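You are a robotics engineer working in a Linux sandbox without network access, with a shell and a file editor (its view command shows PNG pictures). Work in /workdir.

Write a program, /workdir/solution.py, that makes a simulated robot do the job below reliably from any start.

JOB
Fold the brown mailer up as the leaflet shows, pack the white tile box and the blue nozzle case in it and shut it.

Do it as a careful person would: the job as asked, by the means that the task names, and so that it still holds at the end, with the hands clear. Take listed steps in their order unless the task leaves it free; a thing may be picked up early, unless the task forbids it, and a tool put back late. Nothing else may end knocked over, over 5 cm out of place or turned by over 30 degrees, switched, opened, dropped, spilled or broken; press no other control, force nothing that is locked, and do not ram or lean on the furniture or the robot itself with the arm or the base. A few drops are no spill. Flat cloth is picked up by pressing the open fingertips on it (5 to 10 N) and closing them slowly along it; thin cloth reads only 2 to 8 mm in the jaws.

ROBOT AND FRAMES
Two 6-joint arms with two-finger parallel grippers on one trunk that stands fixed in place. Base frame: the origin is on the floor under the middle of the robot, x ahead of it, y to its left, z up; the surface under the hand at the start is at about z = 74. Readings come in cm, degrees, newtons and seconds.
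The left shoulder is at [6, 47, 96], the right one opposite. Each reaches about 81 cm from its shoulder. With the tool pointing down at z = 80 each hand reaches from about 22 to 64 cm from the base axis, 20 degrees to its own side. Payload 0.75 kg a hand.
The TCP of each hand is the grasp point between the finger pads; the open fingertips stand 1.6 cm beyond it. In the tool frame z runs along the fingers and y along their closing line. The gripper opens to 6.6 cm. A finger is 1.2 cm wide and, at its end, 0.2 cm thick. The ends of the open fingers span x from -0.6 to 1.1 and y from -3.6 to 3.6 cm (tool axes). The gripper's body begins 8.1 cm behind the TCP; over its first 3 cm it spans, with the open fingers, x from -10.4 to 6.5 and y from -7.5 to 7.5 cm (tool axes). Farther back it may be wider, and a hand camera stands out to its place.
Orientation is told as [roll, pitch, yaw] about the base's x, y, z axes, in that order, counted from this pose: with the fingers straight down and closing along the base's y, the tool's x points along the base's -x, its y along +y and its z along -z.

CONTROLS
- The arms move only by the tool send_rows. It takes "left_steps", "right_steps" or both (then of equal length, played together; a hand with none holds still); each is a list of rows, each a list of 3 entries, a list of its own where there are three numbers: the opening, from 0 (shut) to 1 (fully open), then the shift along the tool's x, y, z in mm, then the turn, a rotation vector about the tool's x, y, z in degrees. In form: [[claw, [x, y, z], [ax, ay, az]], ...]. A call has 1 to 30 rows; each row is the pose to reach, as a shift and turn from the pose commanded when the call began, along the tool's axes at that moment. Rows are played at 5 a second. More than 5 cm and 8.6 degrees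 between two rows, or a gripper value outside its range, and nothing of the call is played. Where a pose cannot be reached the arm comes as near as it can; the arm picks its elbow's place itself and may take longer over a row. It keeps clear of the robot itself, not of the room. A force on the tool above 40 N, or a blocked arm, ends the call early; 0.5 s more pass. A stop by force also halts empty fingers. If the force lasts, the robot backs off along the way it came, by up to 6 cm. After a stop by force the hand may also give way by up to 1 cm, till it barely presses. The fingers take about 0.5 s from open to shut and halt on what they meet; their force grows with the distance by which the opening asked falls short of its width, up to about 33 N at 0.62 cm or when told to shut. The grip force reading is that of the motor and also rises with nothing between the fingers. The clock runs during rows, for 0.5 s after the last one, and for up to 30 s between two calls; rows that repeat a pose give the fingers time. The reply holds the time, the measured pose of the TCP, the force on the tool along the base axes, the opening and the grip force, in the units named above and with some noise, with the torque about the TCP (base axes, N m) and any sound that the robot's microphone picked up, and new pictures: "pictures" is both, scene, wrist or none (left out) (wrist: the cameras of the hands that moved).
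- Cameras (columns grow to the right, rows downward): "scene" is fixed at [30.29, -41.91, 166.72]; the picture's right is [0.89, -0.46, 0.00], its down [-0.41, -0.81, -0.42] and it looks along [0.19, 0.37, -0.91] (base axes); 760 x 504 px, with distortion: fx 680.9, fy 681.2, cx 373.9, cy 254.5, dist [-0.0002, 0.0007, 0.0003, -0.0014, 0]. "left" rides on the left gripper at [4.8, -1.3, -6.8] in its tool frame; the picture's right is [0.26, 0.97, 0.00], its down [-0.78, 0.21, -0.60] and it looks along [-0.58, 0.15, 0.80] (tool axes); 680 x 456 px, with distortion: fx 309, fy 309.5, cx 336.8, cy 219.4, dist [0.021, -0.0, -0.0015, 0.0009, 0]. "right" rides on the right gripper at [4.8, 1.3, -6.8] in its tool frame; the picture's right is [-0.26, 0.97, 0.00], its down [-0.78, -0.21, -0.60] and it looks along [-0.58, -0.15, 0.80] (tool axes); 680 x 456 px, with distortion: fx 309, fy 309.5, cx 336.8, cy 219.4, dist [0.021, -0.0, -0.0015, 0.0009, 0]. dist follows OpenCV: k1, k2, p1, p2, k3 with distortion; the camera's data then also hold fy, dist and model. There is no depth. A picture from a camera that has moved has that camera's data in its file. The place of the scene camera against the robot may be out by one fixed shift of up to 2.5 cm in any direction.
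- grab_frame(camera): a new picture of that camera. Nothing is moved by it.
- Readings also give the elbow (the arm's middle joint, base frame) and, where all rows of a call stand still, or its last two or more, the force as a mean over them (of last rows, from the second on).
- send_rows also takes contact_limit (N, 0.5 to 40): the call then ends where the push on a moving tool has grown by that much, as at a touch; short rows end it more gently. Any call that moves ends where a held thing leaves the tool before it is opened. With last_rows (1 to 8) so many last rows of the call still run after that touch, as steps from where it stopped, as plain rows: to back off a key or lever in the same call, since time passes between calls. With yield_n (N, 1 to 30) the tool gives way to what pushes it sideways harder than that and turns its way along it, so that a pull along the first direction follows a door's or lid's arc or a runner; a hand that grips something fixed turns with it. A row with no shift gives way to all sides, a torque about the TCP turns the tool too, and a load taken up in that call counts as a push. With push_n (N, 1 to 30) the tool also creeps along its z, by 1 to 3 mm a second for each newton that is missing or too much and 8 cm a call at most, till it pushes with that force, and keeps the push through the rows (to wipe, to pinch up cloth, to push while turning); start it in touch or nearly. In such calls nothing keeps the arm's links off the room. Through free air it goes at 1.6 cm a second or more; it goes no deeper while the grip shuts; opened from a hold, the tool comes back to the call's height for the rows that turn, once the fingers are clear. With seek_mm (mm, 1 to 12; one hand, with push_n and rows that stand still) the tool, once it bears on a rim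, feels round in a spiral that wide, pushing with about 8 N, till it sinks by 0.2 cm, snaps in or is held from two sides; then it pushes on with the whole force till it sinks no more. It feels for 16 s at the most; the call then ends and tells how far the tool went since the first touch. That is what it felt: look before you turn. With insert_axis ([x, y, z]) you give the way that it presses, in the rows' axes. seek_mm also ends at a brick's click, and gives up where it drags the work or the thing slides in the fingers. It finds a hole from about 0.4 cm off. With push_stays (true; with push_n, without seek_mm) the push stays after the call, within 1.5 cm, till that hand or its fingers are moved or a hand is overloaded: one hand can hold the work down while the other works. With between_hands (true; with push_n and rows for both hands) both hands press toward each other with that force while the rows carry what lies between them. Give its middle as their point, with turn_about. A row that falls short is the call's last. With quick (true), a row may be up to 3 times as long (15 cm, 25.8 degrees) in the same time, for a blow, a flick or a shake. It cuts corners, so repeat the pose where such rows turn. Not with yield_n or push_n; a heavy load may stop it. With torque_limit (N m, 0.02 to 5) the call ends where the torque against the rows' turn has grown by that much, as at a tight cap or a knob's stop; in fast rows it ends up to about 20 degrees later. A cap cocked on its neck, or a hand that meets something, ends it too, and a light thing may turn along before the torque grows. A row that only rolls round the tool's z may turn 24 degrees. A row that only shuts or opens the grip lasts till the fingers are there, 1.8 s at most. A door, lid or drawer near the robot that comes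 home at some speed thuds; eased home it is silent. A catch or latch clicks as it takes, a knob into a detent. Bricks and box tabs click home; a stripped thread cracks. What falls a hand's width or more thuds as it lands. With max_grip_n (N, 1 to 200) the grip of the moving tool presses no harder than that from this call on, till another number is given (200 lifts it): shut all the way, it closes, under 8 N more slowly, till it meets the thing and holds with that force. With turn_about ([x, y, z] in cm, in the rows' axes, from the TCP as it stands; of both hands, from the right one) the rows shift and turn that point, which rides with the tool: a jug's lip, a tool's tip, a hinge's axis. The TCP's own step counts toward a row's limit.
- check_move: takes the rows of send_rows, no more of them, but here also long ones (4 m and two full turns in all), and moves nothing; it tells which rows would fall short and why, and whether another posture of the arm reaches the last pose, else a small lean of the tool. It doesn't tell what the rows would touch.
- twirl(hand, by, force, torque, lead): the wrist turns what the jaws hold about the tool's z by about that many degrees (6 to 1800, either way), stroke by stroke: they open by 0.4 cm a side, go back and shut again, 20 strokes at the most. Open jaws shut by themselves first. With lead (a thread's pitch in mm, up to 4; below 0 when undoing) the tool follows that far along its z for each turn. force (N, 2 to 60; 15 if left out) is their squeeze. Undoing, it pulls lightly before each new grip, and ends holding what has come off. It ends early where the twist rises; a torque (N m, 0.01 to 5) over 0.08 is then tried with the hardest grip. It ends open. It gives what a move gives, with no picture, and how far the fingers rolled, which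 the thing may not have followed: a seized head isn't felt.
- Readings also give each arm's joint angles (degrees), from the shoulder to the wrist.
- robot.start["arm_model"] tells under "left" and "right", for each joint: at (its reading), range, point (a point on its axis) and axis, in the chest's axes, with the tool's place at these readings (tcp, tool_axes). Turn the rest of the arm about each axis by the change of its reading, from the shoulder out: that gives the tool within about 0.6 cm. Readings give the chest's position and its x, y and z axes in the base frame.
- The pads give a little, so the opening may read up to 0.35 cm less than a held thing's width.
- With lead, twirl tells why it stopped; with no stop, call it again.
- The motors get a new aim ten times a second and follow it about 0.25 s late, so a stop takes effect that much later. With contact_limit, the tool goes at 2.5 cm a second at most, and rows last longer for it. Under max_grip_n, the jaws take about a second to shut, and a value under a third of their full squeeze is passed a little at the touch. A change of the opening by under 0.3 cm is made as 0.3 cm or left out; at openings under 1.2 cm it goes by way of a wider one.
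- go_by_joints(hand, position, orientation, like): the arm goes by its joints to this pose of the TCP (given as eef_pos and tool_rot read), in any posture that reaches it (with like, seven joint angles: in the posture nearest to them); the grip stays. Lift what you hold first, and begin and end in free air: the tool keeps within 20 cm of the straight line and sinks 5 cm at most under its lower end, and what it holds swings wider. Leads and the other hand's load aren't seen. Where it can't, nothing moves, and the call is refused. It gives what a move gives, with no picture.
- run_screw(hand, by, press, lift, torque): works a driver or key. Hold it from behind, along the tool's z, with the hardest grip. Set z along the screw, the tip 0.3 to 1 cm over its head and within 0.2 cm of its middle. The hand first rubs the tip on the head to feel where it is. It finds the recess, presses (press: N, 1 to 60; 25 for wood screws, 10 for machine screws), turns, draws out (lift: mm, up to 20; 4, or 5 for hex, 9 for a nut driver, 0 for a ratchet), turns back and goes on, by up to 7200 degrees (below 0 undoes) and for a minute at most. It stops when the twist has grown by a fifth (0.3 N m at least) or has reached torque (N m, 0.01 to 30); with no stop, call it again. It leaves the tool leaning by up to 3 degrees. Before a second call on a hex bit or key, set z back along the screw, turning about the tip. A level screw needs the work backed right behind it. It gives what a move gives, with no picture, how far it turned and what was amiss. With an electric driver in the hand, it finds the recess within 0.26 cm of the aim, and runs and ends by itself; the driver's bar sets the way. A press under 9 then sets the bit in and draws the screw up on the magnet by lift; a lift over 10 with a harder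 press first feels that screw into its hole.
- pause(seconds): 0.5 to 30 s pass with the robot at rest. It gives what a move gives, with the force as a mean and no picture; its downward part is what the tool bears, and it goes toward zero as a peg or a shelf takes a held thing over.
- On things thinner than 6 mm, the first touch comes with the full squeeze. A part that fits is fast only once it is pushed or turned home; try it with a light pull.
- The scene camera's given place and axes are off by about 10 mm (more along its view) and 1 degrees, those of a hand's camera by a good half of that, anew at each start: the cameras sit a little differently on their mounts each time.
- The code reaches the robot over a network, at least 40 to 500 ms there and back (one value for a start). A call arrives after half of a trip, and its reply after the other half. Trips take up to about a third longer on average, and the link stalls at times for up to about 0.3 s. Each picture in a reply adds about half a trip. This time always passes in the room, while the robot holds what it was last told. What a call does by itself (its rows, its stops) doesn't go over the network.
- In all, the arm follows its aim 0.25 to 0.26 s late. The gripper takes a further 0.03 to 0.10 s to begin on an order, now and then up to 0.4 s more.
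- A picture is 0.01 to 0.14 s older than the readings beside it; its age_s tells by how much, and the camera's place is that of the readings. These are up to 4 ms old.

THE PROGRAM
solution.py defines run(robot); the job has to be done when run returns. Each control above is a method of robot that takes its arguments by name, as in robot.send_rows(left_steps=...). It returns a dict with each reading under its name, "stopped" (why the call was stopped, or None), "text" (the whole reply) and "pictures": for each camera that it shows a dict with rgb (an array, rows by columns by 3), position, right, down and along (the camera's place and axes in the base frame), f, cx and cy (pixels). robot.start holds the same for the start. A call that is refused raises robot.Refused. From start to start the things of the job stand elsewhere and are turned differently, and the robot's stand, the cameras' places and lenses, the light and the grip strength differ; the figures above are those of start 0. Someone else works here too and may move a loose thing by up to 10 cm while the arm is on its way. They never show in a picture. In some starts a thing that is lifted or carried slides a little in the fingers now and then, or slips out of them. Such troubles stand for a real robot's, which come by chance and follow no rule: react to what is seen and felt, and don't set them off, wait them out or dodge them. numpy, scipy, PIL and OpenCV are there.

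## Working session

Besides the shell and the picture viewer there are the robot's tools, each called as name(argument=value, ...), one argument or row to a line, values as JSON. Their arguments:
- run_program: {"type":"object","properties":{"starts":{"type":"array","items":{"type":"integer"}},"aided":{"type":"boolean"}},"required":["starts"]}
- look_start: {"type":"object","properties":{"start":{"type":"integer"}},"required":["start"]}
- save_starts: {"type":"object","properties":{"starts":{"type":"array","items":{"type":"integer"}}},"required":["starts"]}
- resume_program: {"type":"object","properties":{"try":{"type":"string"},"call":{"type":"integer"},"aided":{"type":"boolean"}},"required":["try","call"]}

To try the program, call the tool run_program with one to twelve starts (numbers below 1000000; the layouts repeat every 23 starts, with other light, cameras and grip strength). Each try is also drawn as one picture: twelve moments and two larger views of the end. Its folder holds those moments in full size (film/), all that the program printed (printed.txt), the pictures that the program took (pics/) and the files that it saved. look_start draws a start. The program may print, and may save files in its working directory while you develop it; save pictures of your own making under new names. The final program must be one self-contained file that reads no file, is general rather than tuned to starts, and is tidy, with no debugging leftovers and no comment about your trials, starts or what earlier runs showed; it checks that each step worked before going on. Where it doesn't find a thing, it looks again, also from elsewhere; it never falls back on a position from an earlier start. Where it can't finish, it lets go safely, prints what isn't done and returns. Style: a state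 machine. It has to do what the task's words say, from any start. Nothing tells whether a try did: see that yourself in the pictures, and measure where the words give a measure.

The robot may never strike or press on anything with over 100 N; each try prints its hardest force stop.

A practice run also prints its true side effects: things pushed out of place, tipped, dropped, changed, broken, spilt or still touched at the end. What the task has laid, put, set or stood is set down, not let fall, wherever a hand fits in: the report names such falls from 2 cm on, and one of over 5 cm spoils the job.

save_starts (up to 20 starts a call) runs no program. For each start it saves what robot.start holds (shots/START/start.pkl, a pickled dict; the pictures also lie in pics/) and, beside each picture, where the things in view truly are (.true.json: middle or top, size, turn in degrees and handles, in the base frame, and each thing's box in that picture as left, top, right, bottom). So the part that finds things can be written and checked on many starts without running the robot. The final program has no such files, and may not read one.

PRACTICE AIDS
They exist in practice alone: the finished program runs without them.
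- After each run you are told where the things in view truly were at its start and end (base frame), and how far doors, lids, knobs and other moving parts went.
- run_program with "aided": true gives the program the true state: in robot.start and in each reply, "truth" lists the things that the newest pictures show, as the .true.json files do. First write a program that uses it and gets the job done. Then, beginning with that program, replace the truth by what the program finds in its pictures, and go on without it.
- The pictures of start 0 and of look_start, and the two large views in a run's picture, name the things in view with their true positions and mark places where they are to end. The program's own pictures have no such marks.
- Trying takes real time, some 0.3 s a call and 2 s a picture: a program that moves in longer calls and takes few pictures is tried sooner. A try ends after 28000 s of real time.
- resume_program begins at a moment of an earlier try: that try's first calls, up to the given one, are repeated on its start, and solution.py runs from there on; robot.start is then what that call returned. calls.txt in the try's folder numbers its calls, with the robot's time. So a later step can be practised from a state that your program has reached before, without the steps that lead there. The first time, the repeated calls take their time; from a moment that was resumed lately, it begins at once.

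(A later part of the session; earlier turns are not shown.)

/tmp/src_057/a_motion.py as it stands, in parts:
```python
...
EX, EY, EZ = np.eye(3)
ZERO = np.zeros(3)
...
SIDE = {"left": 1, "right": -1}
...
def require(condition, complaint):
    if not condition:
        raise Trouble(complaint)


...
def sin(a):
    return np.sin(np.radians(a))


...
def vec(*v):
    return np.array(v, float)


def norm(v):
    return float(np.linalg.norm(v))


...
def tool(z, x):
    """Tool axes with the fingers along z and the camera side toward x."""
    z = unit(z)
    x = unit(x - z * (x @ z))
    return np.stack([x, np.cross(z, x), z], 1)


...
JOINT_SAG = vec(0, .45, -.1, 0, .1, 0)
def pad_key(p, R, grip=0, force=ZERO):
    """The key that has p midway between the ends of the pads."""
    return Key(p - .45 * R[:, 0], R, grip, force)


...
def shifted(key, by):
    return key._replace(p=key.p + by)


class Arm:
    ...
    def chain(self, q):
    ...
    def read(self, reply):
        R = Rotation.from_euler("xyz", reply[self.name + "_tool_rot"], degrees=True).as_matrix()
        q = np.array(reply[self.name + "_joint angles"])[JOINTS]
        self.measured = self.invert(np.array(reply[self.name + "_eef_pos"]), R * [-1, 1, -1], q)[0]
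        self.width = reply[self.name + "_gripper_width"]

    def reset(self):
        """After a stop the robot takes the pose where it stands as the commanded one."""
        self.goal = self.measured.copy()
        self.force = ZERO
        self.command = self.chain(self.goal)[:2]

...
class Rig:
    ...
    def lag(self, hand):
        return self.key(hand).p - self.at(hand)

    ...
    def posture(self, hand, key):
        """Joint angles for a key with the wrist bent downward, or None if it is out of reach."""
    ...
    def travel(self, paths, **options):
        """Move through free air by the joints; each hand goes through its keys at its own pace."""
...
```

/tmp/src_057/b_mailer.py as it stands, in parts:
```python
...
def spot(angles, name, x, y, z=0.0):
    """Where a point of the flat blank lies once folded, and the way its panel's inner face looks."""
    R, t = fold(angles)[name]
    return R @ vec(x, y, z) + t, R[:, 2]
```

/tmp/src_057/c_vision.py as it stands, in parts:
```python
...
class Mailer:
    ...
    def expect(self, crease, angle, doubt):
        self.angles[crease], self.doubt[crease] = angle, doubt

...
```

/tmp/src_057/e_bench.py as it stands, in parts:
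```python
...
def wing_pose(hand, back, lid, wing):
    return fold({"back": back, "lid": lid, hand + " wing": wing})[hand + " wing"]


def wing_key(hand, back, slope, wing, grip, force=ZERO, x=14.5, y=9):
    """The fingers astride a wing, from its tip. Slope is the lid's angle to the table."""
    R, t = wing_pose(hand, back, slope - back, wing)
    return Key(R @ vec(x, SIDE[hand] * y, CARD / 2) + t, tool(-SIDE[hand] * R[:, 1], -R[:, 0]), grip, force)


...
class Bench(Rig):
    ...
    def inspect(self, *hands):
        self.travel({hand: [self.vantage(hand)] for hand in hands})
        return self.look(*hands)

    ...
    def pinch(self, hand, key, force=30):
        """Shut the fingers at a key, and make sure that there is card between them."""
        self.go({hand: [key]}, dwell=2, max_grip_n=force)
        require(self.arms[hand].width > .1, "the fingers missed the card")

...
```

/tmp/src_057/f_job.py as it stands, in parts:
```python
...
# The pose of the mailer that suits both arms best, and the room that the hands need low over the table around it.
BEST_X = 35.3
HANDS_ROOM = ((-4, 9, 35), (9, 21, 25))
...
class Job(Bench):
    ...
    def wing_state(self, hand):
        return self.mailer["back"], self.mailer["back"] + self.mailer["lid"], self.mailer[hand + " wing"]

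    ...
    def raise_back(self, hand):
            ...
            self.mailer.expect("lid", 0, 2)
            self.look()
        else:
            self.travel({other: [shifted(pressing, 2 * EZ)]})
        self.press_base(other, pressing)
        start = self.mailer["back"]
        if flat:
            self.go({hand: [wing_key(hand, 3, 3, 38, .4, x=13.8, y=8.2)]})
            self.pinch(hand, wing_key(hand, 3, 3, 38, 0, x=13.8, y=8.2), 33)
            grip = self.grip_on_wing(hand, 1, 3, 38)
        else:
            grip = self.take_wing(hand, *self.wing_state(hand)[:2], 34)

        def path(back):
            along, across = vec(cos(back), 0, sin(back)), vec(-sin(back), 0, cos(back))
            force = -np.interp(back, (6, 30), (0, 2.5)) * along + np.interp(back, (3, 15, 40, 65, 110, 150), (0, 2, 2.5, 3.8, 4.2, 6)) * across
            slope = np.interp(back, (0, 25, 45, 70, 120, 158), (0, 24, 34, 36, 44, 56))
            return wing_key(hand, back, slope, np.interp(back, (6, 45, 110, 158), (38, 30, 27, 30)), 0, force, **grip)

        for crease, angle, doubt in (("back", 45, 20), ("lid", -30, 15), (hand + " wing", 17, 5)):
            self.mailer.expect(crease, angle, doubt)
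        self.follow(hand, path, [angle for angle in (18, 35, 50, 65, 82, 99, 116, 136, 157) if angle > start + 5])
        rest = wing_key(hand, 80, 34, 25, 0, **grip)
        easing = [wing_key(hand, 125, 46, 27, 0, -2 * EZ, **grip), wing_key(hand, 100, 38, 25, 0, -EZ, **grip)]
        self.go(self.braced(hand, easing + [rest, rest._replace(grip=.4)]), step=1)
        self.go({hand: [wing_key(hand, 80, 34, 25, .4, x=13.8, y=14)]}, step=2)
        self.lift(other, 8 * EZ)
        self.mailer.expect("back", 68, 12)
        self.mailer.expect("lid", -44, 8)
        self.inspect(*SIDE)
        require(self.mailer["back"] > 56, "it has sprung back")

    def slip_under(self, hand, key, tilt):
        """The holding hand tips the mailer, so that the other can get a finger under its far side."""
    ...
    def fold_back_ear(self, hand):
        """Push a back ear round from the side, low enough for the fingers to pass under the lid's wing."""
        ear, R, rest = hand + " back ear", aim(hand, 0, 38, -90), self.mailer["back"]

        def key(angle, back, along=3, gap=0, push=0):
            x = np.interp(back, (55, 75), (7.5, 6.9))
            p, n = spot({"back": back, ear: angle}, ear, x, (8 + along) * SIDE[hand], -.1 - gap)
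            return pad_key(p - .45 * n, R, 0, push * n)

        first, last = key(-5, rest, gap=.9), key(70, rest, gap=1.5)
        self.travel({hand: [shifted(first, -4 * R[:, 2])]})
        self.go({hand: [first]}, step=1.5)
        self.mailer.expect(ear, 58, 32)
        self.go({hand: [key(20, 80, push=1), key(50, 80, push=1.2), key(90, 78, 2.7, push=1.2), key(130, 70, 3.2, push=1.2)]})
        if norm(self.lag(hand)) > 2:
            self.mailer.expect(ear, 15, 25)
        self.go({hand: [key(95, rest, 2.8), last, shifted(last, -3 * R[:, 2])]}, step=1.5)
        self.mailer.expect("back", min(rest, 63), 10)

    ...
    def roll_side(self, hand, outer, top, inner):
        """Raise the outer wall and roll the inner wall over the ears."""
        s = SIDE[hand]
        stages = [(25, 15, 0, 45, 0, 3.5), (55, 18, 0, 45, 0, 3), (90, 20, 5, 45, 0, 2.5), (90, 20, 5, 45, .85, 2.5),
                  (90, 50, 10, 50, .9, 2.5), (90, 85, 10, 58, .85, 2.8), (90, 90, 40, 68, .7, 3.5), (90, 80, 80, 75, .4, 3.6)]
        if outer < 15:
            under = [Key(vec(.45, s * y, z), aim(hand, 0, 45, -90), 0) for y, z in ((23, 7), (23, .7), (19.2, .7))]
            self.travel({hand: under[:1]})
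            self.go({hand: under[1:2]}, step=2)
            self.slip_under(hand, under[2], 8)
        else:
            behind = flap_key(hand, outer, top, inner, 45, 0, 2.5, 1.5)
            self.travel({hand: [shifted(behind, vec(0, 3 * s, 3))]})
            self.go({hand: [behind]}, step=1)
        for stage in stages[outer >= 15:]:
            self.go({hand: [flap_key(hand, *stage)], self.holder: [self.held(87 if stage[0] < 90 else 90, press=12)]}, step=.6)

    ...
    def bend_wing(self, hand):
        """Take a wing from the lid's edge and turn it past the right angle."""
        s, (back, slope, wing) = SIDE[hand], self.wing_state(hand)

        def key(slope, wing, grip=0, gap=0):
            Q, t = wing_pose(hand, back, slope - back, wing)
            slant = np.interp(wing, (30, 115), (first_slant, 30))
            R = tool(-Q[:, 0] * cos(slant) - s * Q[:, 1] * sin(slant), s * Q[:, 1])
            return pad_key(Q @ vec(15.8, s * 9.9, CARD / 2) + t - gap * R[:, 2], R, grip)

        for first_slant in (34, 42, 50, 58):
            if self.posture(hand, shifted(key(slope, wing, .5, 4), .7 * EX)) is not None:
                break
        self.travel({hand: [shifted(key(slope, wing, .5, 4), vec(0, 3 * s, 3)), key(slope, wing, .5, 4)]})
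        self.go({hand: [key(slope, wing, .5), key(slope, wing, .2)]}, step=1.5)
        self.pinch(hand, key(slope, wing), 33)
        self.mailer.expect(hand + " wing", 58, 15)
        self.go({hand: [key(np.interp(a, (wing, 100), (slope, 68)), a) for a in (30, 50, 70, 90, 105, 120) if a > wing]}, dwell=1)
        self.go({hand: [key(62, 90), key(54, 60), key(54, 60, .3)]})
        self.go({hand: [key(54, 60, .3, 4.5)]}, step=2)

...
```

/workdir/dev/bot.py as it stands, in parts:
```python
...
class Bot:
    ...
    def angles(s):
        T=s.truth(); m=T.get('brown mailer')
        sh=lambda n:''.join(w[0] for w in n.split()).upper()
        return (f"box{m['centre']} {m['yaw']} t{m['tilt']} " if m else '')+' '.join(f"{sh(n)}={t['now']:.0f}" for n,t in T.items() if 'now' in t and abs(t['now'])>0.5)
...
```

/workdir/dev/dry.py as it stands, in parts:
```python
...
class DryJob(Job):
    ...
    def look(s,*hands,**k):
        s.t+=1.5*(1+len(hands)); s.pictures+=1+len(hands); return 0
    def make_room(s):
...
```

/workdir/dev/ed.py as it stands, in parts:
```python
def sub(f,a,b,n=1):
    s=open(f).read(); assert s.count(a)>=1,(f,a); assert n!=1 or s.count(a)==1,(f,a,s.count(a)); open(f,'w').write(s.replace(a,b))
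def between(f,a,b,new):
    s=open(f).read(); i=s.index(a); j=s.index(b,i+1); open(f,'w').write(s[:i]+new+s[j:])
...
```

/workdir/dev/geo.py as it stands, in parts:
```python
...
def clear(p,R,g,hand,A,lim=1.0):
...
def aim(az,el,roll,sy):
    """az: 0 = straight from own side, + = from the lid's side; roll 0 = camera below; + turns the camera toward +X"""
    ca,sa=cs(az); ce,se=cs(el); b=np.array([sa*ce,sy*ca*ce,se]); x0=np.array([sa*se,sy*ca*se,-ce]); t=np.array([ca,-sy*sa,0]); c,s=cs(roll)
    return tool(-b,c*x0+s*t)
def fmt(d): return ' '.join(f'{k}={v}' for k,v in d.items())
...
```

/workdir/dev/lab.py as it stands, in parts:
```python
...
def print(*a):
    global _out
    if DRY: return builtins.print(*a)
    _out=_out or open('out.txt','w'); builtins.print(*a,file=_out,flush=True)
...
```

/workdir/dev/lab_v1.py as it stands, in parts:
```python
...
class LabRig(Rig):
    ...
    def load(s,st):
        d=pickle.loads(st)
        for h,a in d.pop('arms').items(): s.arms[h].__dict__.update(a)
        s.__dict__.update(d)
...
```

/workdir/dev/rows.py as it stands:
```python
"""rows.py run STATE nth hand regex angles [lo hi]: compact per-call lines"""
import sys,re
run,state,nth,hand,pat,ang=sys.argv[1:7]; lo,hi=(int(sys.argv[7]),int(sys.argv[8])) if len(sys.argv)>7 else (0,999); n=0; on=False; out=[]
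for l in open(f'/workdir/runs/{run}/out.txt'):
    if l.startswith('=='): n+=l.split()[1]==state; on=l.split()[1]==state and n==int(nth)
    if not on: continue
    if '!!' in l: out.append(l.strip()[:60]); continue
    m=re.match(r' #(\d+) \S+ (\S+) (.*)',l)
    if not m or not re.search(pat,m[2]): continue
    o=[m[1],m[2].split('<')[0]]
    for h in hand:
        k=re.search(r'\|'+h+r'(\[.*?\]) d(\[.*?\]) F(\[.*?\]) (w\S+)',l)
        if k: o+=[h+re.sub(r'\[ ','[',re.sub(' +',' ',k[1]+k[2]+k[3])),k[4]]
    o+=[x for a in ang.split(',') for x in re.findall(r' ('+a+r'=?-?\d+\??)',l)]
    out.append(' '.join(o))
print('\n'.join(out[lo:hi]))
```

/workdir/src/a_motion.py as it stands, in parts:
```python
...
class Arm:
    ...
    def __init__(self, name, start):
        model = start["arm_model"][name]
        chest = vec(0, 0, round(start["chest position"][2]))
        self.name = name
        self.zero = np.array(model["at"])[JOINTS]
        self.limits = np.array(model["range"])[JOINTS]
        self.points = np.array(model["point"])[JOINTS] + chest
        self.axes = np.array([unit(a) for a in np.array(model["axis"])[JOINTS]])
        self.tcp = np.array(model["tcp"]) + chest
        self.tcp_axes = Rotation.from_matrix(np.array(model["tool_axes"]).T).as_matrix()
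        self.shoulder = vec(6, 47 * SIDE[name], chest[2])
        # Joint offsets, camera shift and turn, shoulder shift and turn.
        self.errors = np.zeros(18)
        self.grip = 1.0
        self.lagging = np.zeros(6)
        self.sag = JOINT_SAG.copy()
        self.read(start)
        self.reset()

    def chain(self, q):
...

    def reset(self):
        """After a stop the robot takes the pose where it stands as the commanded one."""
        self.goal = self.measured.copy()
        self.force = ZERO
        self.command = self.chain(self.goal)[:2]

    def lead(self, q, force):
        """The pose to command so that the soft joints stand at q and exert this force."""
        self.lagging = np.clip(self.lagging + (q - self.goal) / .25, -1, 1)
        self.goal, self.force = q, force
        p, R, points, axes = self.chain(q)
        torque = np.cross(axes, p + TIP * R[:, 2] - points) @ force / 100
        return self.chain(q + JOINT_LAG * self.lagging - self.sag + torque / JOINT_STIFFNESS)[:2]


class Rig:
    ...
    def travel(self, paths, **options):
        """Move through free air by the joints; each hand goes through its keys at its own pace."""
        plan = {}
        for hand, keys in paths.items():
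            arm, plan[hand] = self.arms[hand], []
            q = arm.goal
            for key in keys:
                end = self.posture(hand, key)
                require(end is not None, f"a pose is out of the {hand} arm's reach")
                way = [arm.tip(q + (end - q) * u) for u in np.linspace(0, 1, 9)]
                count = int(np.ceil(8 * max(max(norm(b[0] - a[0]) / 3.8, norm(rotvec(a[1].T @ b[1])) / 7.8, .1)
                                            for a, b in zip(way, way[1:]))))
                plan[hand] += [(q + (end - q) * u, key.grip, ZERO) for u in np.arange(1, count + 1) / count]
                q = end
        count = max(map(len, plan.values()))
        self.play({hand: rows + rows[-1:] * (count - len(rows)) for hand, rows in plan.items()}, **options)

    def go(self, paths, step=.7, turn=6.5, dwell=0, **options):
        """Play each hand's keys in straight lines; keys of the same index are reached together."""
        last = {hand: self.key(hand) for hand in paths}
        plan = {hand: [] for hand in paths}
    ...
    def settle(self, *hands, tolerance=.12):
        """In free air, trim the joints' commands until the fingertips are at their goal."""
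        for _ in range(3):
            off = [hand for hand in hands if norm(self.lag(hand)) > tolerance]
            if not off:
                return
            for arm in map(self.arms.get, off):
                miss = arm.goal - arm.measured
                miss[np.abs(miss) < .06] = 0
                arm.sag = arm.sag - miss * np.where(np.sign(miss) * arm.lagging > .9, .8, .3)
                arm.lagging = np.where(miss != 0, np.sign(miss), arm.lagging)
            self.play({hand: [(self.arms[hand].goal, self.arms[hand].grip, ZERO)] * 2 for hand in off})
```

```bash
cd /workdir; grep -A1 "passed its limit" runs/05*/out.txt | grep -v 'TROUBLE\|Could not\|^--' | grep ' #' | cut -c6-210; for s in 0 10 13 9; do echo "## $s"; python3 dev/rows.py 057_start$s FRONT 1 lr 'pry:29[1-8]|press_base:149' 'F' | cut -c1-170; done
```

```text
050_start0/out.txt- #95 160s pry:280<raise_front:250 |l[0.4 1.  0.3] d[-0.2  0.5  0. ] F[-2  3  2] w0.0 |r[-7.9 -5.4  0.7] d[-1.2 -0.2 -2.7] F[0 2 0] w6.59 |err[-0.4  0. ] 0 
050_start0/out.txt- #96 161s withdraw:194<let_go:92 |l[0.5 0.9 0.3] d[ 0.1 -0.1  0. ] F[0 1 6] w1.01 |err[-0.4  0. ] 0 
050_start0/out.txt- #277 508s slip_under:357<fold_side:427 |r[ -0.3 -24.    0.1] d[-0.7 -4.8 -0.6] F[0 1 0] w0.0 |err[-1.2 -0.6] -0 tilt2 rFE=57? rBE=60? F=90 B=88 lI=102 lP=77 L=-42 lW=17
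050_start0/out.txt- #278 509s withdraw:194<let_go:92 |r[ -0.3 -23.7   0.5] d[0.  0.4 0.4] F[-4 -3 16] w0.9 |err[-1.1 -0.6] -0 tilt1 rFE=57? rBE=60? F=90 B=88 lI=102 lP=77 L=-42 lW=17
050_start11/out.txt- #124 218s pry:280<raise_front:254 |l[0.5 1.  0.3] d[-0.1  0.5  0. ] F[ 2 -2  0] w0.0 |r[-7.1 -4.6  1.2] d[-3.7  0.2 -4. ] F[ 0  1 -1] w6.59 |err[-0.4  0. ] -1 F=11
050_start11/out.txt- #125 220s withdraw:194<let_go:92 |l[0.5 0.9 0.3] d[ 0. -0. -0.] F[ 4 -5  6] w1.01 |err[-0.4  0. ] -1 F=11
050_start11/out.txt- #276 540s slip_under:357<fold_side:427 |r[ -0.4 -24.2   0.2] d[-0.8 -5.  -0.5] F[ 0 -2  5] w0.0 |err[-0.6 -0.2] 0 tilt8 lI=102 rBE=58? lP=77 rFE=48? lW=17 B=88 F=90 L=-42
050_start11/out.txt- #277 541s withdraw:194<let_go:92 |r[ -0.4 -23.9   0.5] d[-0.   0.3  0.3] F[-6 -1  9] w0.9 |err[-0.6 -0.2] 0 tilt8 lI=102 rBE=58? lP=77 rFE=48? lW=17 B=88 F=90 L=-42
051_start0/out.txt- #225 381s pry:284<raise_front:254 |l[-0.9  0.8  0.3] d[-0.7  0.3  0. ] F[-2  5  3] w0.0 |r[-8.  -5.2  0.7] d[-0.6  0.   0.7] F[2 2 3] w6.59 |err[-0.4  0. ] -1 
051_start0/out.txt- #226 383s withdraw:195<let_go:94 |l[-0.8  0.8  0.3] d[ 0.1 -0.1  0. ] F[-2  3  2] w1.01 |err[-0.4  0. ] -1 
051_start15/out.txt- #152 241s pry:284<raise_front:254 |l[0.4 0.9 0.3] d[-0.3  0.3  0. ] F[ 2 -2  3] w0.0 |r[-8.1 -5.4  0.7] d[-0.7 -0.1  0.6] F[2 1 3] w6.59 |err[0.5 0.2] -0 
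051_start15/out.txt- #153 243s withdraw:195<let_go:94 |l[0.1 0.6 0.4] d[-0.3 -0.3  0.1] F[-4  6  2] w1.01 |err[0.5 0.2] -0 
051_start15/out.txt- #178 287s pry:284<raise_front:254 |l[-0.5  0.1  0.4] d[-1.1 -0.4  0.1] F[ 3 -4  2] w0.0 |r[-7.7 -5.1  0.7] d[-0.3  0.1  0.6] F[-1  0 -1] w6.57 |err[0.5 0.2] -0 
051_start15/out.txt- #179 288s withdraw:195<let_go:94 |l[-0.5 -0.3  0.5] d[-0.1 -0.4  0.2] F[-2  4  0] w1.01 |err[0.5 0.2] -0 
051_start15/out.txt- #207 336s pry:284<raise_front:254 |l[-0.6  0.2  0.3] d[-1.4 -0.3  0. ] F[ 2 -3  3] w0.0 |r[-8.2 -5.3  0.7] d[-0.7 -0.1  0.6] F[1 1 3] w6.59 |err[0.5 0.1] -0 
051_start15/out.txt- #208 337s withdraw:195<let_go:94 |l[-0.8 -0.3  0.7] d[-0.2 -0.5  0.4] F[-3  4  2] w1.01 |err[0.5 0.1] -0 
051_start15/out.txt- #289 476s pry:284<raise_front:254 |l[-2.1 -0.   0.3] d[-1.6 -0.4  0. ] F[ 3 -5  1] w0.0 |r[-7.4 -4.9  0.7] d[-0.   0.4  0.8] F[ 0 -1  2] w6.59 |err[0.5 0.2] 0 
051_start15/out.txt- #290 478s withdraw:195<let_go:94 |l[-2.2 -0.4  0.5] d[-0.2 -0.4  0.2] F[ 0 -1  0] w1.01 |err[0.5 0.2] 0 
051_start2/out.txt- #247 443s rock:471<latch:477 |l[1.8 7.  5.8] d[ 1.4 -0.6  2.9] F[ 8 -9  0] w3.08 |err[0.7 0.9] 1 lI=109 lP=6 lO=81 lFE=144 rBE=59 rFE=85 lBE=83 F=90 B=48 L=-36? lW=17
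051_start2/out.txt- #248 444s withdraw:195<let_go:94 |l[2.  7.5 5.7] d[ 0.2  0.4 -0.1] F[-1  1 -2] w4.07 |err[0.6 0.9] 1 lI=107 lP=10 lO=72 lFE=91 rBE=59 rFE=85 lBE=76 F=90 B=48 L=-36? lW=17
051_start9/out.txt- #239 465s rock:471<latch:477 |l[1.6 6.9 5.7] d[ 1.1 -0.7  2.8] F[  6 -10   0] w3.19 |err[-0.2  1.1] 2 lFE=134 lP=12 lI=104 lO=78 rBE=7 F=92 lBE=81 rFE=89 B=50 L=-38? lW=17
051_start9/out.txt- #240 466s withdraw:195<let_go:94 |l[1.8 7.1 5.7] d[ 0.2  0.2 -0. ] F[ 1 -1 -2] w4.22 |err[-0.3  1.1] 2 lFE=98 lP=11 lI=105 lO=71 rBE=7 F=91 lBE=76 rFE=89 B=50 L=-38? lW=17
051_start9/out.txt- #269 527s rock:471<latch:477 |l[1.9 6.9 6.3] d[ 1.4 -0.7  3.4] F[ 6 -5  4] w0.96 |err[-0.8  0.8] 4 lFE=132 lP=-15 lI=131 lO=91 rBE=7 F=91 lBE=92 rFE=89 B=50 L=-38? lW=17
051_start9/out.txt- #270 529s withdraw:195<let_go:94 |l[2.  6.8 6.5] d[ 0.1 -0.1  0.1] F[ 1 -1  2] w1.97 |err[-0.9  0.8] 3 lFE=98 lP=4 lI=98 lO=88 rBE=7 F=91 lBE=88 rFE=89 B=50 L=-38? lW=17
051_start9/out.txt- #292 579s rock:471<latch:477 |l[1.2 7.  5.4] d[ 0.8 -0.6  2.5] F[ 8 -7  0] w2.92 |err[-0.6  0.8] 1 lFE=107 lI=119 lO=81 rBE=7 F=91 lBE=83 rFE=89 B=50 L=-38? lW=17
051_start9/out.txt- #293 580s withdraw:195<let_go:94 |l[1.3 7.2 5.3] d[ 0.1  0.1 -0. ] F[ 2 -2 -2] w3.9 |err[-0.6  0.8] -0 lFE=99 lP=9 lI=110 lO=75 rBE=7 F=90 lBE=78 rFE=89 B=50 L=-38? lW=17
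057_start1/out.txt- #187 270s pinch:142<raise_back:344 |l[15.5  9.9  1.4] d[1.7 2.  0.2] F[-7  3  7] w0.38 |err[0.8 0.1] 1 lW=27 F=66
057_start1/out.txt- #188 271s withdraw:203<let_go:94 |l[15.4 10.5  0.6] d[-0.1  0.6 -0.8] F[ 1 -1  8] w1.25 |err[0.8 0.1] 1 lW=11 F=66
## 0
94 press_base:149 l[1.9 -4. 0.3][0.3 0.2 -0. ][-10 8 24] w0.0
97 pry:291 r[-7.8 -5.1 0.7][0.1 0.1 0.2][-5 -8 7] w6.59
98 pry:292 l[1.8 -4. 0.3][0.2 0.2 0. ][16 -9 18] w0.07 r[-7.3 -5.1 0.7][0.1 0.2 0.2][-13 -5 13] w6.62
99 pry:295 l[1.6 -4. 0.3][-0. 0.2 0. ][12 -2 22] w0.04 r[-6.8 -5.1 3.3][-0.3 0.2 -0.3][-12 0 -8] w6.59 F=26
100 pry:298 l[1.6 -4. 0.3][0. 0.2 -0. ][3 -3 23] w0.0 r[-7.7 -5.2 3.6][-0. 0. -0.][6 10 -7] w6.59 F=7
105 press_base:149 l[0.8 0.8 0.3][0. 0.3 -0. ][-1 1 20] w0.0 F=7
112 pry:291 r[-7.6 -4.7 0.7][0.1 0.2 0.3][-6 -10 12] w6.59 F=7
113 pry:292 l[0.3 1. 0.2][-0.3 0.3 -0. ][11 -1 18] w0.0 r[-7.3 -4.7 0.7][-0. 0.2 0.3][-17 -12 16] w6.59 F=7
114 pry:295 l[0.2 1.1 0.3][-0.4 0.3 -0. ][0 7 23] w0.0 r[-3.3 -5.3 5.1][0.1 -0.4 -0.3][-8 -8 -2] w3.74 F=79
115 pry:295 l[0.2 1.1 0.3][-0.4 0.3 -0. ][5 0 21] w0.0 r[-3.3 -5.3 5.1][0.1 -0.4 -0.2][-9 -7 2] w3.38 F=82
## 10
122 press_base:149 l[2. -3.7 0.3][0.4 0.5 0. ][-1 -1 26] w0.0
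127 pry:291 r[-8. -5.1 0.6][-0.1 0.1 0.1][-6 -9 8] w6.6
128 pry:292 l[2. -3.7 0.4][0.4 0.5 0.1][10 -2 21] w0.0 r[-7.2 -5.1 0.7][0.2 0.1 0.1][-18 -9 12] w6.6
129 pry:295 l[2. -3.6 0.3][0.4 0.6 0.1][10 -6 23] w0.0 r[-6.5 -5.1 3.6][0. 0.1 -0. ][-10 0 -7] w6.6 F=29
130 pry:298 l[2. -3.7 0.3][0.4 0.5 0. ][3 -4 28] w0.0 r[-7.8 -5.4 3.5][-0.1 -0.1 -0.1][6 10 -6] w6.6 F=9
135 press_base:149 l[0.9 1.1 0.3][0.1 0.6 -0. ][-7 7 23] w0.0 F=9
142 pry:291 r[-7.5 -4.8 0.6][0.2 0.1 0.2][-7 -11 10] w6.6 F=9
143 pry:292 l[0.8 1.3 0.3][0.1 0.6 0. ][7 3 20] w0.0 r[-7.1 -4.6 0.7][0.1 0.2 0.3][-18 -12 10] w6.6 F=9
144 pry:295 l[0.8 1.3 0.3][0.1 0.6 0. ][3 2 24] w0.0 r[-3.2 -5.2 5.1][0.1 -0.3 -0.2][-10 -7 -2] w3.62 F=84
145 pry:295 l[0.8 1.3 0.3][0.1 0.6 0. ][3 2 23] w0.0 r[-3.1 -5.2 5.1][0.3 -0.3 -0.1][-11 -8 2] w3.4 F=87
## 13
118 press_base:149 l[1.9 -4. 0.3][0.3 0.2 -0. ][-6 3 24] w0.0
123 pry:291 r[-7.6 -4.9 0.7][0.3 0.3 0.2][-6 -8 5] w6.6
124 pry:292 l[1.9 -4.1 0.3][0.3 0.1 0. ][19 -12 18] w0.0 r[-7.3 -4.9 0.7][0.1 0.4 0.2][-18 -11 9] w6.6
125 pry:295 l[1.6 -4. 0.3][0. 0.2 0. ][8 -1 21] w0.0 r[-6.6 -4.8 3.6][-0.1 0.4 -0. ][-13 0 -8] w6.6 F=28
126 pry:298 l[1.6 -3.9 0.2][0. 0.3 -0. ][3 -3 24] w0.0 r[-7.7 -5. 3.7][0. 0.2 0. ][5 11 -6] w6.6 F=9
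131 press_base:149 l[0.8 0.8 0.3][-0. 0.3 -0. ][-4 4 18] w0.0 F=9
137 pry:291 r[-7.7 -4.9 0.7][-0.1 -0. 0.3][-4 -7 10] w6.6 F=9
138 pry:292 l[0.4 1. 0.3][-0.2 0.3 0. ][9 0 18] w0.0 r[-7.2 -4.5 0.7][0. 0.3 0.3][-16 -6 11] w6.6 F=9
139 pry:295 l[0.3 1.1 0.2][-0.3 0.4 -0. ][-2 5 22] w0.0 r[-3. -5.3 5. ][0.4 -0.5 -0.1][-11 -9 0] w3.57 F=85
## 9
93 press_base:149 l[1.9 -4.1 0.3][0.3 0.1 0. ][-6 3 24] w0.0
98 pry:291 r[-7.8 -5.1 0.7][0.2 0.1 0.2][-3 -6 5] w6.6
99 pry:292 l[1.7 -4.1 0.3][0.1 0.1 0. ][7 4 21] w0.0 r[-7.8 -5. 0.6][-0.3 0.3 0. ][-18 -9 8] w6.61
100 pry:295 l[1.6 -4.1 0.3][0. 0.1 0. ][14 -7 20] w0.0 r[-7. -5. 3.6][-0.6 0.3 -0.1][-12 -1 -6] w6.6 F=29
101 pry:298 l[1.6 -4.1 0.3][0. 0.1 -0. ][-3 3 26] w0.0 r[-7.8 -5.2 3.5][-0.1 -0. -0.1][6 9 -6] w6.6 F=10
106 press_base:149 l[0.9 0.8 0.3][0.1 0.3 0. ][-1 3 20] w0.0 F=10
112 pry:291 r[-7.8 -4.9 0.3][-0.2 -0.2 -0.1][-3 -6 5] w6.6 F=10
113 pry:292 l[0.4 1. 0.3][-0.2 0.2 -0. ][11 0 20] w0.0 r[-7.7 -4.6 0.3][-0.6 0.1 -0.1][-16 -7 12] w6.61 F=10
114 pry:295 l[0.3 1. 0.3][-0.3 0.3 -0. ][5 0 21] w0.0 r[-3.3 -5.1 4.9][0.1 -0.3 -0.1][-9 -8 -2] w3.69 F=89
```

```bash
cd /workdir; cat > /tmp/bw.py <<'E'
import sys; sys.path.insert(0,'/workdir/dev')
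import lab; lab.DRY=True
from lab import *
import builtins
g=pickle.load(open(glob.glob('runs/051_start3/ck_*_LEFT_WING.pkl')[0],'rb'))
hand='left'; s=1; back,slope0,wing0=g.wing_state(hand); builtins.print(back,slope0,wing0)
def key(slope,wing,slant,gap=0):
    Q, t = wing_pose(hand, back, slope - back, wing)
    R = tool(-Q[:, 0] * cos(slant) - s * Q[:, 1] * sin(slant), s * Q[:, 1])
    return pad_key(Q @ vec(15.8, s * 9.9, CARD / 2) + t - gap * R[:, 2], R, 0)
for wp in ((35.3,0,0),(38,0,0),(38,-2.5,0),(36,-4,0),(37.5,-4.5,0),(37.5,-4.5,8)):
    g.origin,g.axes=vec(*wp[:2],74),rot(wp[2]*EZ); o=[]
    for a,sl,gap in [(wing0,slope0,4)]+[(a,np.interp(a,(wing0,100),(slope0,68)),0) for a in (30,50,70,90,105,120)]+[(90,62,0),(60,54,0),(60,54,4.5)]:
        ok=[x for x in range(10,75,4) if g.posture(hand,key(sl,a,x,gap)) is not None]
        o.append(f'{a:.0f}:{ok[0]}-{ok[-1]}' if ok else f'{a:.0f}:--')
    builtins.print(wp,' '.join(o))
E
python3 /tmp/bw.py; grep -h workplace runs/057_*/out.txt runs/051_*/out.txt | sort | uniq -c
```

```text
90.02306193471144 47.244074642307545 16.1772303787517
(35.3, 0, 0) 16:22-74 30:10-74 50:10-74 70:10-74 90:10-74 105:10-74 120:10-74 90:10-74 60:10-74 60:14-74
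(38, 0, 0) 16:26-74 30:18-74 50:14-74 70:10-74 90:10-74 105:10-74 120:18-74 90:10-74 60:14-74 60:18-74
(38, -2.5, 0) 16:30-74 30:22-74 50:18-74 70:14-74 90:14-74 105:18-74 120:46-74 90:18-74 60:18-74 60:22-74
(36, -4, 0) 16:26-74 30:18-74 50:14-74 70:14-74 90:14-74 105:18-74 120:50-74 90:18-74 60:18-74 60:22-74
(37.5, -4.5, 0) 16:30-74 30:22-74 50:18-74 70:18-74 90:18-74 105:26-74 120:74-74 90:22-74 60:22-74 60:26-74
(37.5, -4.5, 8) 16:22-74 30:14-74 50:14-70 70:10-74 90:10-74 105:18-74 120:-- 90:14-74 60:14-74 60:18-74
     21    workplace [35.3  0.  74. ]
      1    workplace [35.3 -1.  74. ]
      2    workplace [35.3 -3.  74. ]
```

View /workdir/runs/057_start15/film.png

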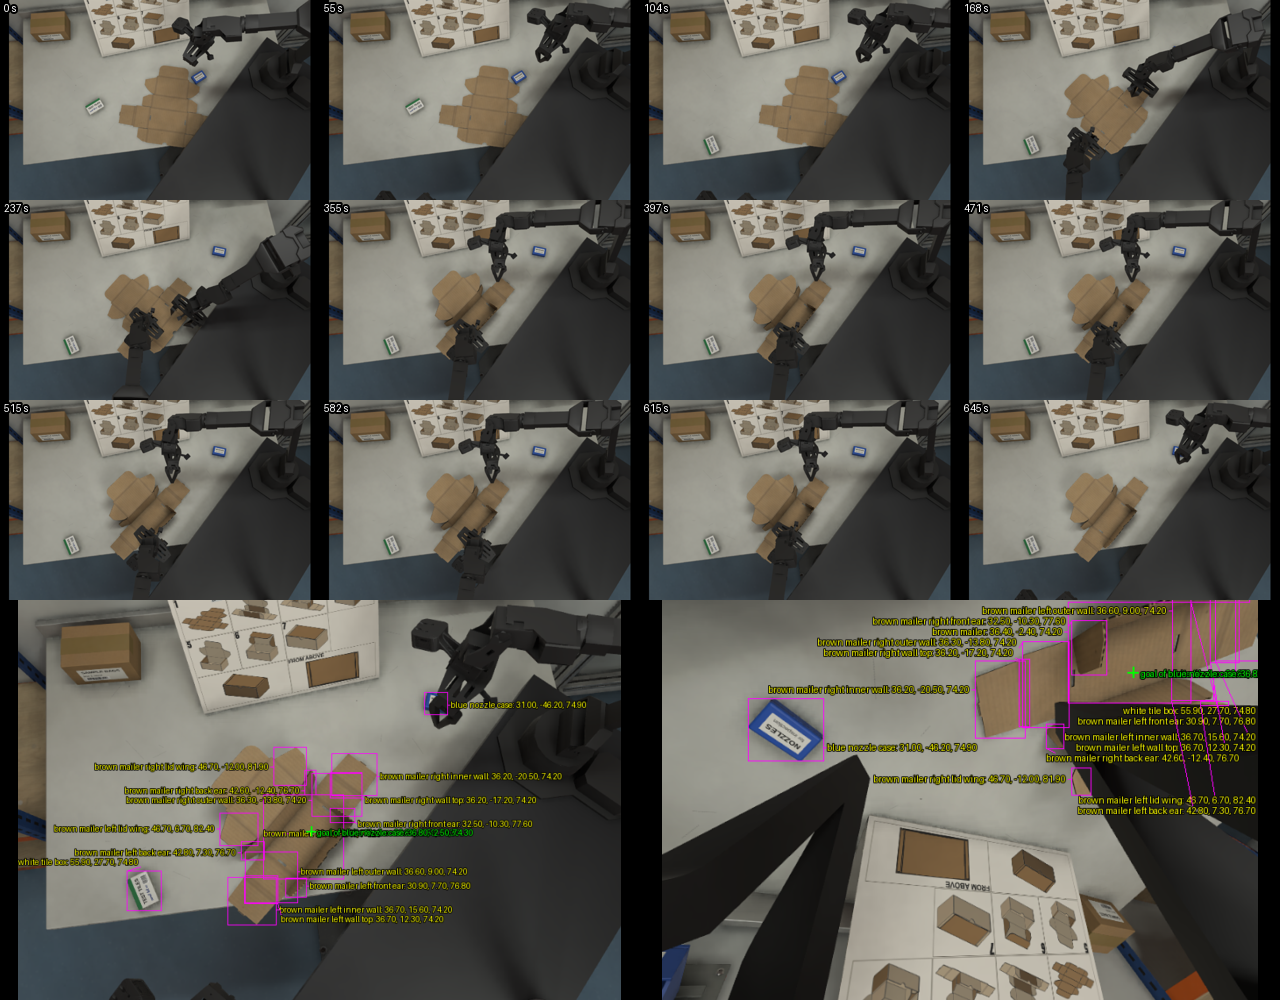

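```bash
cd /workdir; cat > /tmp/e.py <<'EOF'
import sys; sys.path.insert(0,'/workdir/dev')
from ed import *
sub(A,'''        self.sag = JOINT_SAG.copy()
        self.read(start)
        self.reset()
''','''        self.trim = np.zeros(6)
        self.read(start)
        self.reset(sure=True)
''')
sub(A,'''    def reset(self):
        """After a stop the robot takes the pose where it stands as the commanded one."""
        self.goal = self.measured.copy()
        self.force = ZERO
        self.command = self.chain(self.goal)[:2]
''','''    def reset(self, sure=False):
        """After a stop the robot's commanded pose is about the one where it stands."""
        self.goal, self.force, self.sure = self.measured.copy(), ZERO, sure
        self.command = self.chain(self.goal)[:2]

    def rest(self):
        """At rest in free air after a stop, what the arm is off its goal tells the commanded pose exactly."""
        if not self.sure:
            (p, R), (p_goal, R_goal) = self.chain(self.measured)[:2], self.chain(self.goal)[:2]
            self.command, self.sure = (self.command[0] + p - p_goal, R @ R_goal.T @ self.command[1]), True
''')
sub(A,'JOINT_LAG * self.lagging - self.sag + torque','JOINT_LAG * self.lagging - JOINT_SAG + self.trim + torque')
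sub(A,'''            q = arm.goal
            for key in keys:''','''            q, arm.trim = arm.goal, np.zeros(6)
            for key in keys:''')
sub(A,'''for hand, rows in plan.items()}, **options)

    def go(''','''for hand, rows in plan.items()}, **options)
        for hand in paths:
            self.arms[hand].rest()

    def go(''')
sub(A,'arm.sag = arm.sag - miss *','arm.trim = arm.trim + miss *')
sub(A,'''trim the joints' commands until the fingertips are at their goal."""''','''trim the joints' commands until the fingertips are at their goal. That lasts till it travels on."""''')
sub(F,'stages[outer >= 15:]','stages[0 if outer < 15 else 1:]')
sub(F,'BEST_X = 35.3','BEST_X = 36.1')
sub(F,'99, 116, 136, 157)','99, 116, 134, 152)')
sub(F,'''        self.mailer.expect("lid", -44, 8)
        self.inspect(*SIDE)
''','''        self.mailer.expect("lid", -44, 8)
        for side in SIDE:
            self.mailer.expect(side + " back ear", -14, 10)
        self.inspect(*SIDE)
''')
sub(F,'''            self.pinch(hand, wing_key(hand, 3, 3, 38, 0, x=13.8, y=8.2), 33)
''','''            self.pinch(hand, wing_key(hand, 3, 3, 38, 0, x=13.8, y=8.2), 33)
            require(norm(self.lag(hand)) < 2, "the fingers have not got far enough onto the wing")
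''')
between(F,'''            return pad_key(p - .45 * n, R, 0, push * n)

        first, last''','''        if norm(self.lag(hand)) > 2:''','''            p = p - .45 * n
            return pad_key(vec(*p[:2], max(p[2], 1.3)), R, 0, push * n)

        start = min(self.mailer[ear], 0) - 8
        first, last = key(start, rest, gap=.9), key(70, rest, gap=1.5)
        self.travel({hand: [shifted(first, -4 * R[:, 2])]})
        self.go({hand: [first]}, step=1.5)
        self.mailer.expect(ear, 58, 32)
        self.go({hand: [key(start + 12, rest), key(20, 80, push=1), key(50, 80, push=1.2), key(90, 78, 2.7, push=1.2),
                        key(130, 70, 3.2, push=1.2)]})
''')
sub(F,'''        self.go({hand: [key(np.interp(a, (wing, 100), (slope, 68)), a) for a in (30, 50, 70, 90, 105, 120) if a > wing]}, dwell=1)
''','''        turning = [key(np.interp(a, (wing, 100), (slope, 68)), a) for a in (30, 50, 70, 90, 105, 112, 120) if a > wing]
        self.go({hand: [k for k in turning if self.posture(hand, shifted(k, .7 * EX)) is not None]}, dwell=1)
''')
EOF
cat dev/ed.py; python3 /tmp/e.py; sed -n '/def fold_back_ear/,/def flatten_ear/p' src/f_job.py
```

```text
def sub(f,a,b,n=1):
    s=open(f).read(); assert s.count(a)>=1,(f,a); assert n!=1 or s.count(a)==1,(f,a,s.count(a)); open(f,'w').write(s.replace(a,b))
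def between(f,a,b,new):
    s=open(f).read(); i=s.index(a); j=s.index(b,i+1); open(f,'w').write(s[:i]+new+s[j:])
A,B,C,D,E,F=('/workdir/src/'+x for x in('a_motion.py','b_mailer.py','c_vision.py','d_cameras.py','e_bench.py','f_job.py'))
    def fold_back_ear(self, hand):
        """Push a back ear round from the side, low enough for the fingers to pass under the lid's wing."""
        ear, R, rest = hand + " back ear", aim(hand, 0, 38, -90), self.mailer["back"]

        def key(angle, back, along=3, gap=0, push=0):
            x = np.interp(back, (55, 75), (7.5, 6.9))
            p, n = spot({"back": back, ear: angle}, ear, x, (8 + along) * SIDE[hand], -.1 - gap)
            p = p - .45 * n
            return pad_key(vec(*p[:2], max(p[2], 1.3)), R, 0, push * n)

        start = min(self.mailer[ear], 0) - 8
        first, last = key(start, rest, gap=.9), key(70, rest, gap=1.5)
        self.travel({hand: [shifted(first, -4 * R[:, 2])]})
        self.go({hand: [first]}, step=1.5)
        self.mailer.expect(ear, 58, 32)
        self.go({hand: [key(start + 12, rest), key(20, 80, push=1), key(50, 80, push=1.2), key(90, 78, 2.7, push=1.2),
                        key(130, 70, 3.2, push=1.2)]})
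        if norm(self.lag(hand)) > 2:
            self.mailer.expect(ear, 15, 25)
        self.go({hand: [key(95, rest, 2.8), last, shifted(last, -3 * R[:, 2])]}, step=1.5)
        self.mailer.expect("back", min(rest, 63), 10)

    def flatten_ear(self, hand, wall):
```

```bash
cd /workdir; cat > /tmp/e.py <<'EOF'
import sys; sys.path.insert(0,'/workdir/dev')
from ed import *
sub(F,'''        start = min(self.mailer[ear], 0) - 8
        first, last = key(start, rest, gap=.9), key(70, rest, gap=1.5)
''','''        start = min(self.mailer[ear], 0) - 5
        first, last = key(start, rest, gap=.9 - 1.8 * sin(start)), key(70, rest, gap=1.5)
''')
sub(F,'key(start + 12, rest), key(20','key(start + 10, rest), key(20')
EOF
python3 /tmp/e.py; cat > /tmp/t.py <<'E'
import sys; sys.path.insert(0,'/workdir/dev')
import lab; lab.DRY=True
from lab import *
import geo
hand='left'; ear='left back ear'; R=aim(hand,0,38,-90)
def key(angle, back, along=3, gap=0):
    x = np.interp(back, (55, 75), (7.5, 6.9))
    p, n = spot({"back": back, ear: angle}, ear, x, (8 + along) * SIDE[hand], -.1 - gap); p = p - .45 * n
    return pad_key(vec(*p[:2], max(p[2], 1.3)), R, 0)
for B,L in ((62,-46),(70,-48),(78,-48)):
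  for e in (0,-15,-28):
    st=e-5; k=key(st,B,gap=.9-1.8*sin(st)); w={}
    for u in np.linspace(0,4,9):
        for m,v in geo.clear(k.p-u*R[:,2],R,0,hand,dict(F=90,B=B,L=L,lW=17,lBE=e),2.5).items(): w[m]=min(v,w.get(m,9))
    print(B,e,k.p,geo.fmt(w))
E
python3 /tmp/t.py
```

```text
62 0 [ 8.1  10.84  1.54] tip+/lBE=0.7 tip-/lBE=0.4 f+/table=1.8 f+/lBE=0.5 f-/table=2.4 f-/lBE=-0.1 f-/lW=2.3 rail/table=1.5
62 -15 [ 9.07 10.06  1.3 ] tip+/lBE=0.3 tip-/lBE=0.2 f+/table=1.6 f+/lBE=0.1 f-/table=2.2 f-/lBE=-0.2 f-/lW=1.7 rail/table=1.3
62 -28 [9.68 9.12 1.3 ] tip+/lBE=0.1 tip-/lBE=0.1 f+/table=1.6 f+/lBE=-0.4 f-/table=2.2 f-/lBE=-0.4 f-/lW=0.9 rail/table=1.3
70 0 [ 7.8  10.84  1.72] tip+/lBE=0.8 tip-/lBE=0.5 f+/table=2.0 f+/lBE=0.6 f-/lBE=0.1 f-/lW=2.4 rail/table=1.7
70 -15 [ 8.83 10.06  1.34] tip+/lBE=0.6 tip-/lBE=0.4 f+/table=1.6 f+/lBE=0.4 f-/table=2.2 f-/lBE=0.1 f-/lW=2.0 rail/table=1.3
70 -28 [9.48 9.12 1.3 ] tip+/lBE=0.3 tip-/lBE=0.3 f+/table=1.6 f+/lBE=-0.1 f-/table=2.2 f-/lBE=-0.1 f-/lW=1.3 rail/table=1.3 rail/lW=2.2
78 0 [ 7.52 10.84  1.93] tip+/lBE=0.9 tip-/lBE=0.8 f+/table=2.2 f+/lBE=0.7 f-/lBE=0.4 rail/table=1.9
78 -15 [ 8.59 10.06  1.71] tip+/lBE=0.8 tip-/lBE=0.7 f+/table=2.0 f+/lBE=0.6 f-/lBE=0.4 f-/lW=2.2 rail/table=1.7
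78 -28 [9.27 9.12 1.56] tip+/lBE=0.6 tip-/lBE=0.6 f+/table=1.8 f+/lBE=0.2 f-/table=2.4 f-/lBE=0.1 f-/lW=1.5 rail/table=1.5 rail/lW=1.7
```

```bash
cd /workdir; sed -i 's/k=key(st,B,gap=.9-1.8\*sin(st))/k=key(st,B,along=3.6,gap=1.2-1.8*sin(st))/' /tmp/t.py; python3 /tmp/t.py
```

```text
62 0 [ 8.41 11.41  1.38] tip+/lBE=1.2 tip-/lBE=0.8 f+/table=1.7 f+/lBE=1.1 f-/table=2.2 f-/lBE=0.5 rail/table=1.4
62 -15 [ 9.5  10.53  1.3 ] tip+/lBE=0.9 tip-/lBE=0.6 f+/table=1.6 f+/lBE=0.7 f-/table=2.2 f-/lBE=0.4 f-/lW=2.1 rail/table=1.3
62 -28 [10.19  9.46  1.3 ] tip+/lBE=0.5 tip-/lBE=0.5 f+/table=1.6 f+/lBE=0.2 f-/table=2.2 f-/lBE=0.2 f-/lW=1.1 rail/table=1.3
70 0 [ 8.13 11.41  1.6 ] tip+/lBE=1.3 tip-/lBE=1.0 f+/table=1.9 f+/lBE=1.2 f-/table=2.5 f-/lBE=0.7 rail/table=1.6
70 -15 [ 9.28 10.53  1.3 ] tip+/lBE=1.2 tip-/lBE=0.9 f+/table=1.6 f+/lBE=0.9 f-/table=2.2 f-/lBE=0.5 f-/lW=2.4 rail/table=1.3
70 -28 [10.02  9.46  1.3 ] tip+/lBE=0.8 tip-/lBE=0.8 f+/table=1.6 f+/lBE=0.5 f-/table=2.2 f-/lBE=0.4 f-/lW=1.6 rail/table=1.3 rail/lW=2.4
78 0 [ 7.86 11.41  1.86] tip+/lBE=1.3 tip-/lBE=1.2 f+/table=2.1 f+/lBE=1.3 f-/lBE=0.9 rail/table=1.8
78 -15 [ 9.07 10.53  1.61] tip+/lBE=1.4 tip-/lBE=1.2 f+/table=1.9 f+/lBE=1.2 f-/table=2.5 f-/lBE=0.9 rail/table=1.6
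78 -28 [9.83 9.46 1.44] tip+/lBE=1.1 tip-/lBE=1.1 f+/table=1.7 f+/lBE=0.8 f-/table=2.3 f-/lBE=0.7 f-/lW=1.8 rail/table=1.4 rail/lW=1.9
```

```bash
cd /workdir; cat > /tmp/e.py <<'EOF'
import sys; sys.path.insert(0,'/workdir/dev')
from ed import *
sub(F,'key(start, rest, gap=.9 - 1.8 * sin(start))','key(start, rest, 3.6, 1.2 - 1.8 * sin(start))')
sub(F,'key(start + 10, rest), key(20','key(start + 10, rest, 3.2), key(20')
sub('/workdir/dev/dry.py','s.t+=1.5*(1+len(hands));','s.mailer.angles={k:np.float64(v) for k,v in s.mailer.angles.items()}; s.t+=1.5*(1+len(hands));')
EOF
python3 /tmp/e.py; python3 dev/dry.py NONE 15 2>&1 | grep -v 'go rock\|go latch\|go shut\|r:tile box=0.2' | cut -c1-200; python3 -m pyflakes --version 2>&1 | head -1
```

```text
--- layout 15 blank [30.4 -5.7] -60 [array([59.2,  9.2]), array([ 31.2, -30. ])]
== SURVEY 0s calls 0 pics 0
== CLEAR 54s calls 16 pics 16
   pulled tile box [59.2  9.2 74. ] -> [51.99 14.32 74.  ]
   park tile box [51.99 14.32] -> [56. 28.] left
   park nozzle case [ 31.2 -30. ] -> [ 30. -48.] right
== CENTRE 119s calls 44 pics 24
== CALIBRATE 140s calls 49 pics 27
   PATH refine_calibration:230 apart 27.6 r:leaflet=0.0
   PATH refine_calibration:230 apart 23.4 r:leaflet=0.0
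   PATH refine_calibration:230 apart 24.1 r:leaflet=0.0
   PATH refine_calibration:230 apart 25.4 r:leaflet=0.5
== FRONT 172s calls 57 pics 44
== BACK 221s calls 76 pics 49
== RIGHT_EARS 275s calls 100 pics 53
   PATH fold_back_ear:415<fold_ears:395 apart 14.8 r:leaflet=0.8
== LEFT_EARS 312s calls 113 pics 56
== LEFT_SIDE 353s calls 128 pics 59
== SQUARE 418s calls 165 pics 61
== RIGHT_SIDE 454s calls 184 pics 63
   PATH roll_side:473<fold_side:451 apart 7.4 r:tip+/rP=0.4 r:tip+/rI=-0.7 r:tip-/rP=0.6 r:tip-/rI=-0.8 r:f+/rI=-0.1 r:f-/rI=0.3
== SEAT 545s calls 231 pics 66
== PACK_TILES 572s calls 239 pics 72
== PACK_NOZZLES 610s calls 252 pics 83
   PATH pick:260<carry_in:578 apart 26.2 r:leaflet=0.0
== RIGHT_WING 649s calls 265 pics 94
   PATH bend_wing:619<fold_wing:598 apart 16.5 r:leaflet=0.0
   go bend_wing:620<fold_wing:598 apart 15.2 r:leaflet=0.0
   go pinch:142<bend_wing:621 apart 15.6 r:leaflet=0.0
   go bend_wing:624<fold_wing:598 apart 3.2 r:leaflet=0.0
   PATH flatten_wing:640<fold_wing:602 apart 15.3 r:leaflet=0.0
   go flatten_wing:645<fold_wing:602 apart 10.6 r:leaflet=0.8
   go flatten_wing:646<fold_wing:602 apart 19.3 r:leaflet=0.0
   PATH inspect:131<fold_wing:603 apart 15.2 r:leaflet=0.0
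== LEFT_WING 703s calls 284 pics 101
== TUCK 762s calls 305 pics 108
== SHUT 811s calls 320 pics 113
TROUBLE it has sprung open at ['<lambda>:69', 'shut:710', 'require:25']
   end SHUT t=860 workplace [36.1 -2. ] 0
python3.13: No module named pyflakes
```

```bash
cd /workdir; python3 - <<'E'
import json,glob
for i in range(23):
    T={}
    for c in('left','right','scene'):
        d=json.load(open(f'shots/{i}/pics/000_{c}.true.json')); T.update({t['name']:t for t in d['things']})
    for n,t in T.items():
        if 'leaflet' in n: print(i,{k:v for k,v in t.items() if k not in('name','box')})
E
```

```text
15 {'centre': [66.5, -33.0, 87.3], 'size': [42.0, 19.3, 26.5], 'yaw': -129.0, 'tilt': 0, 'foot_top_z': [74.0, 100.5]}
```

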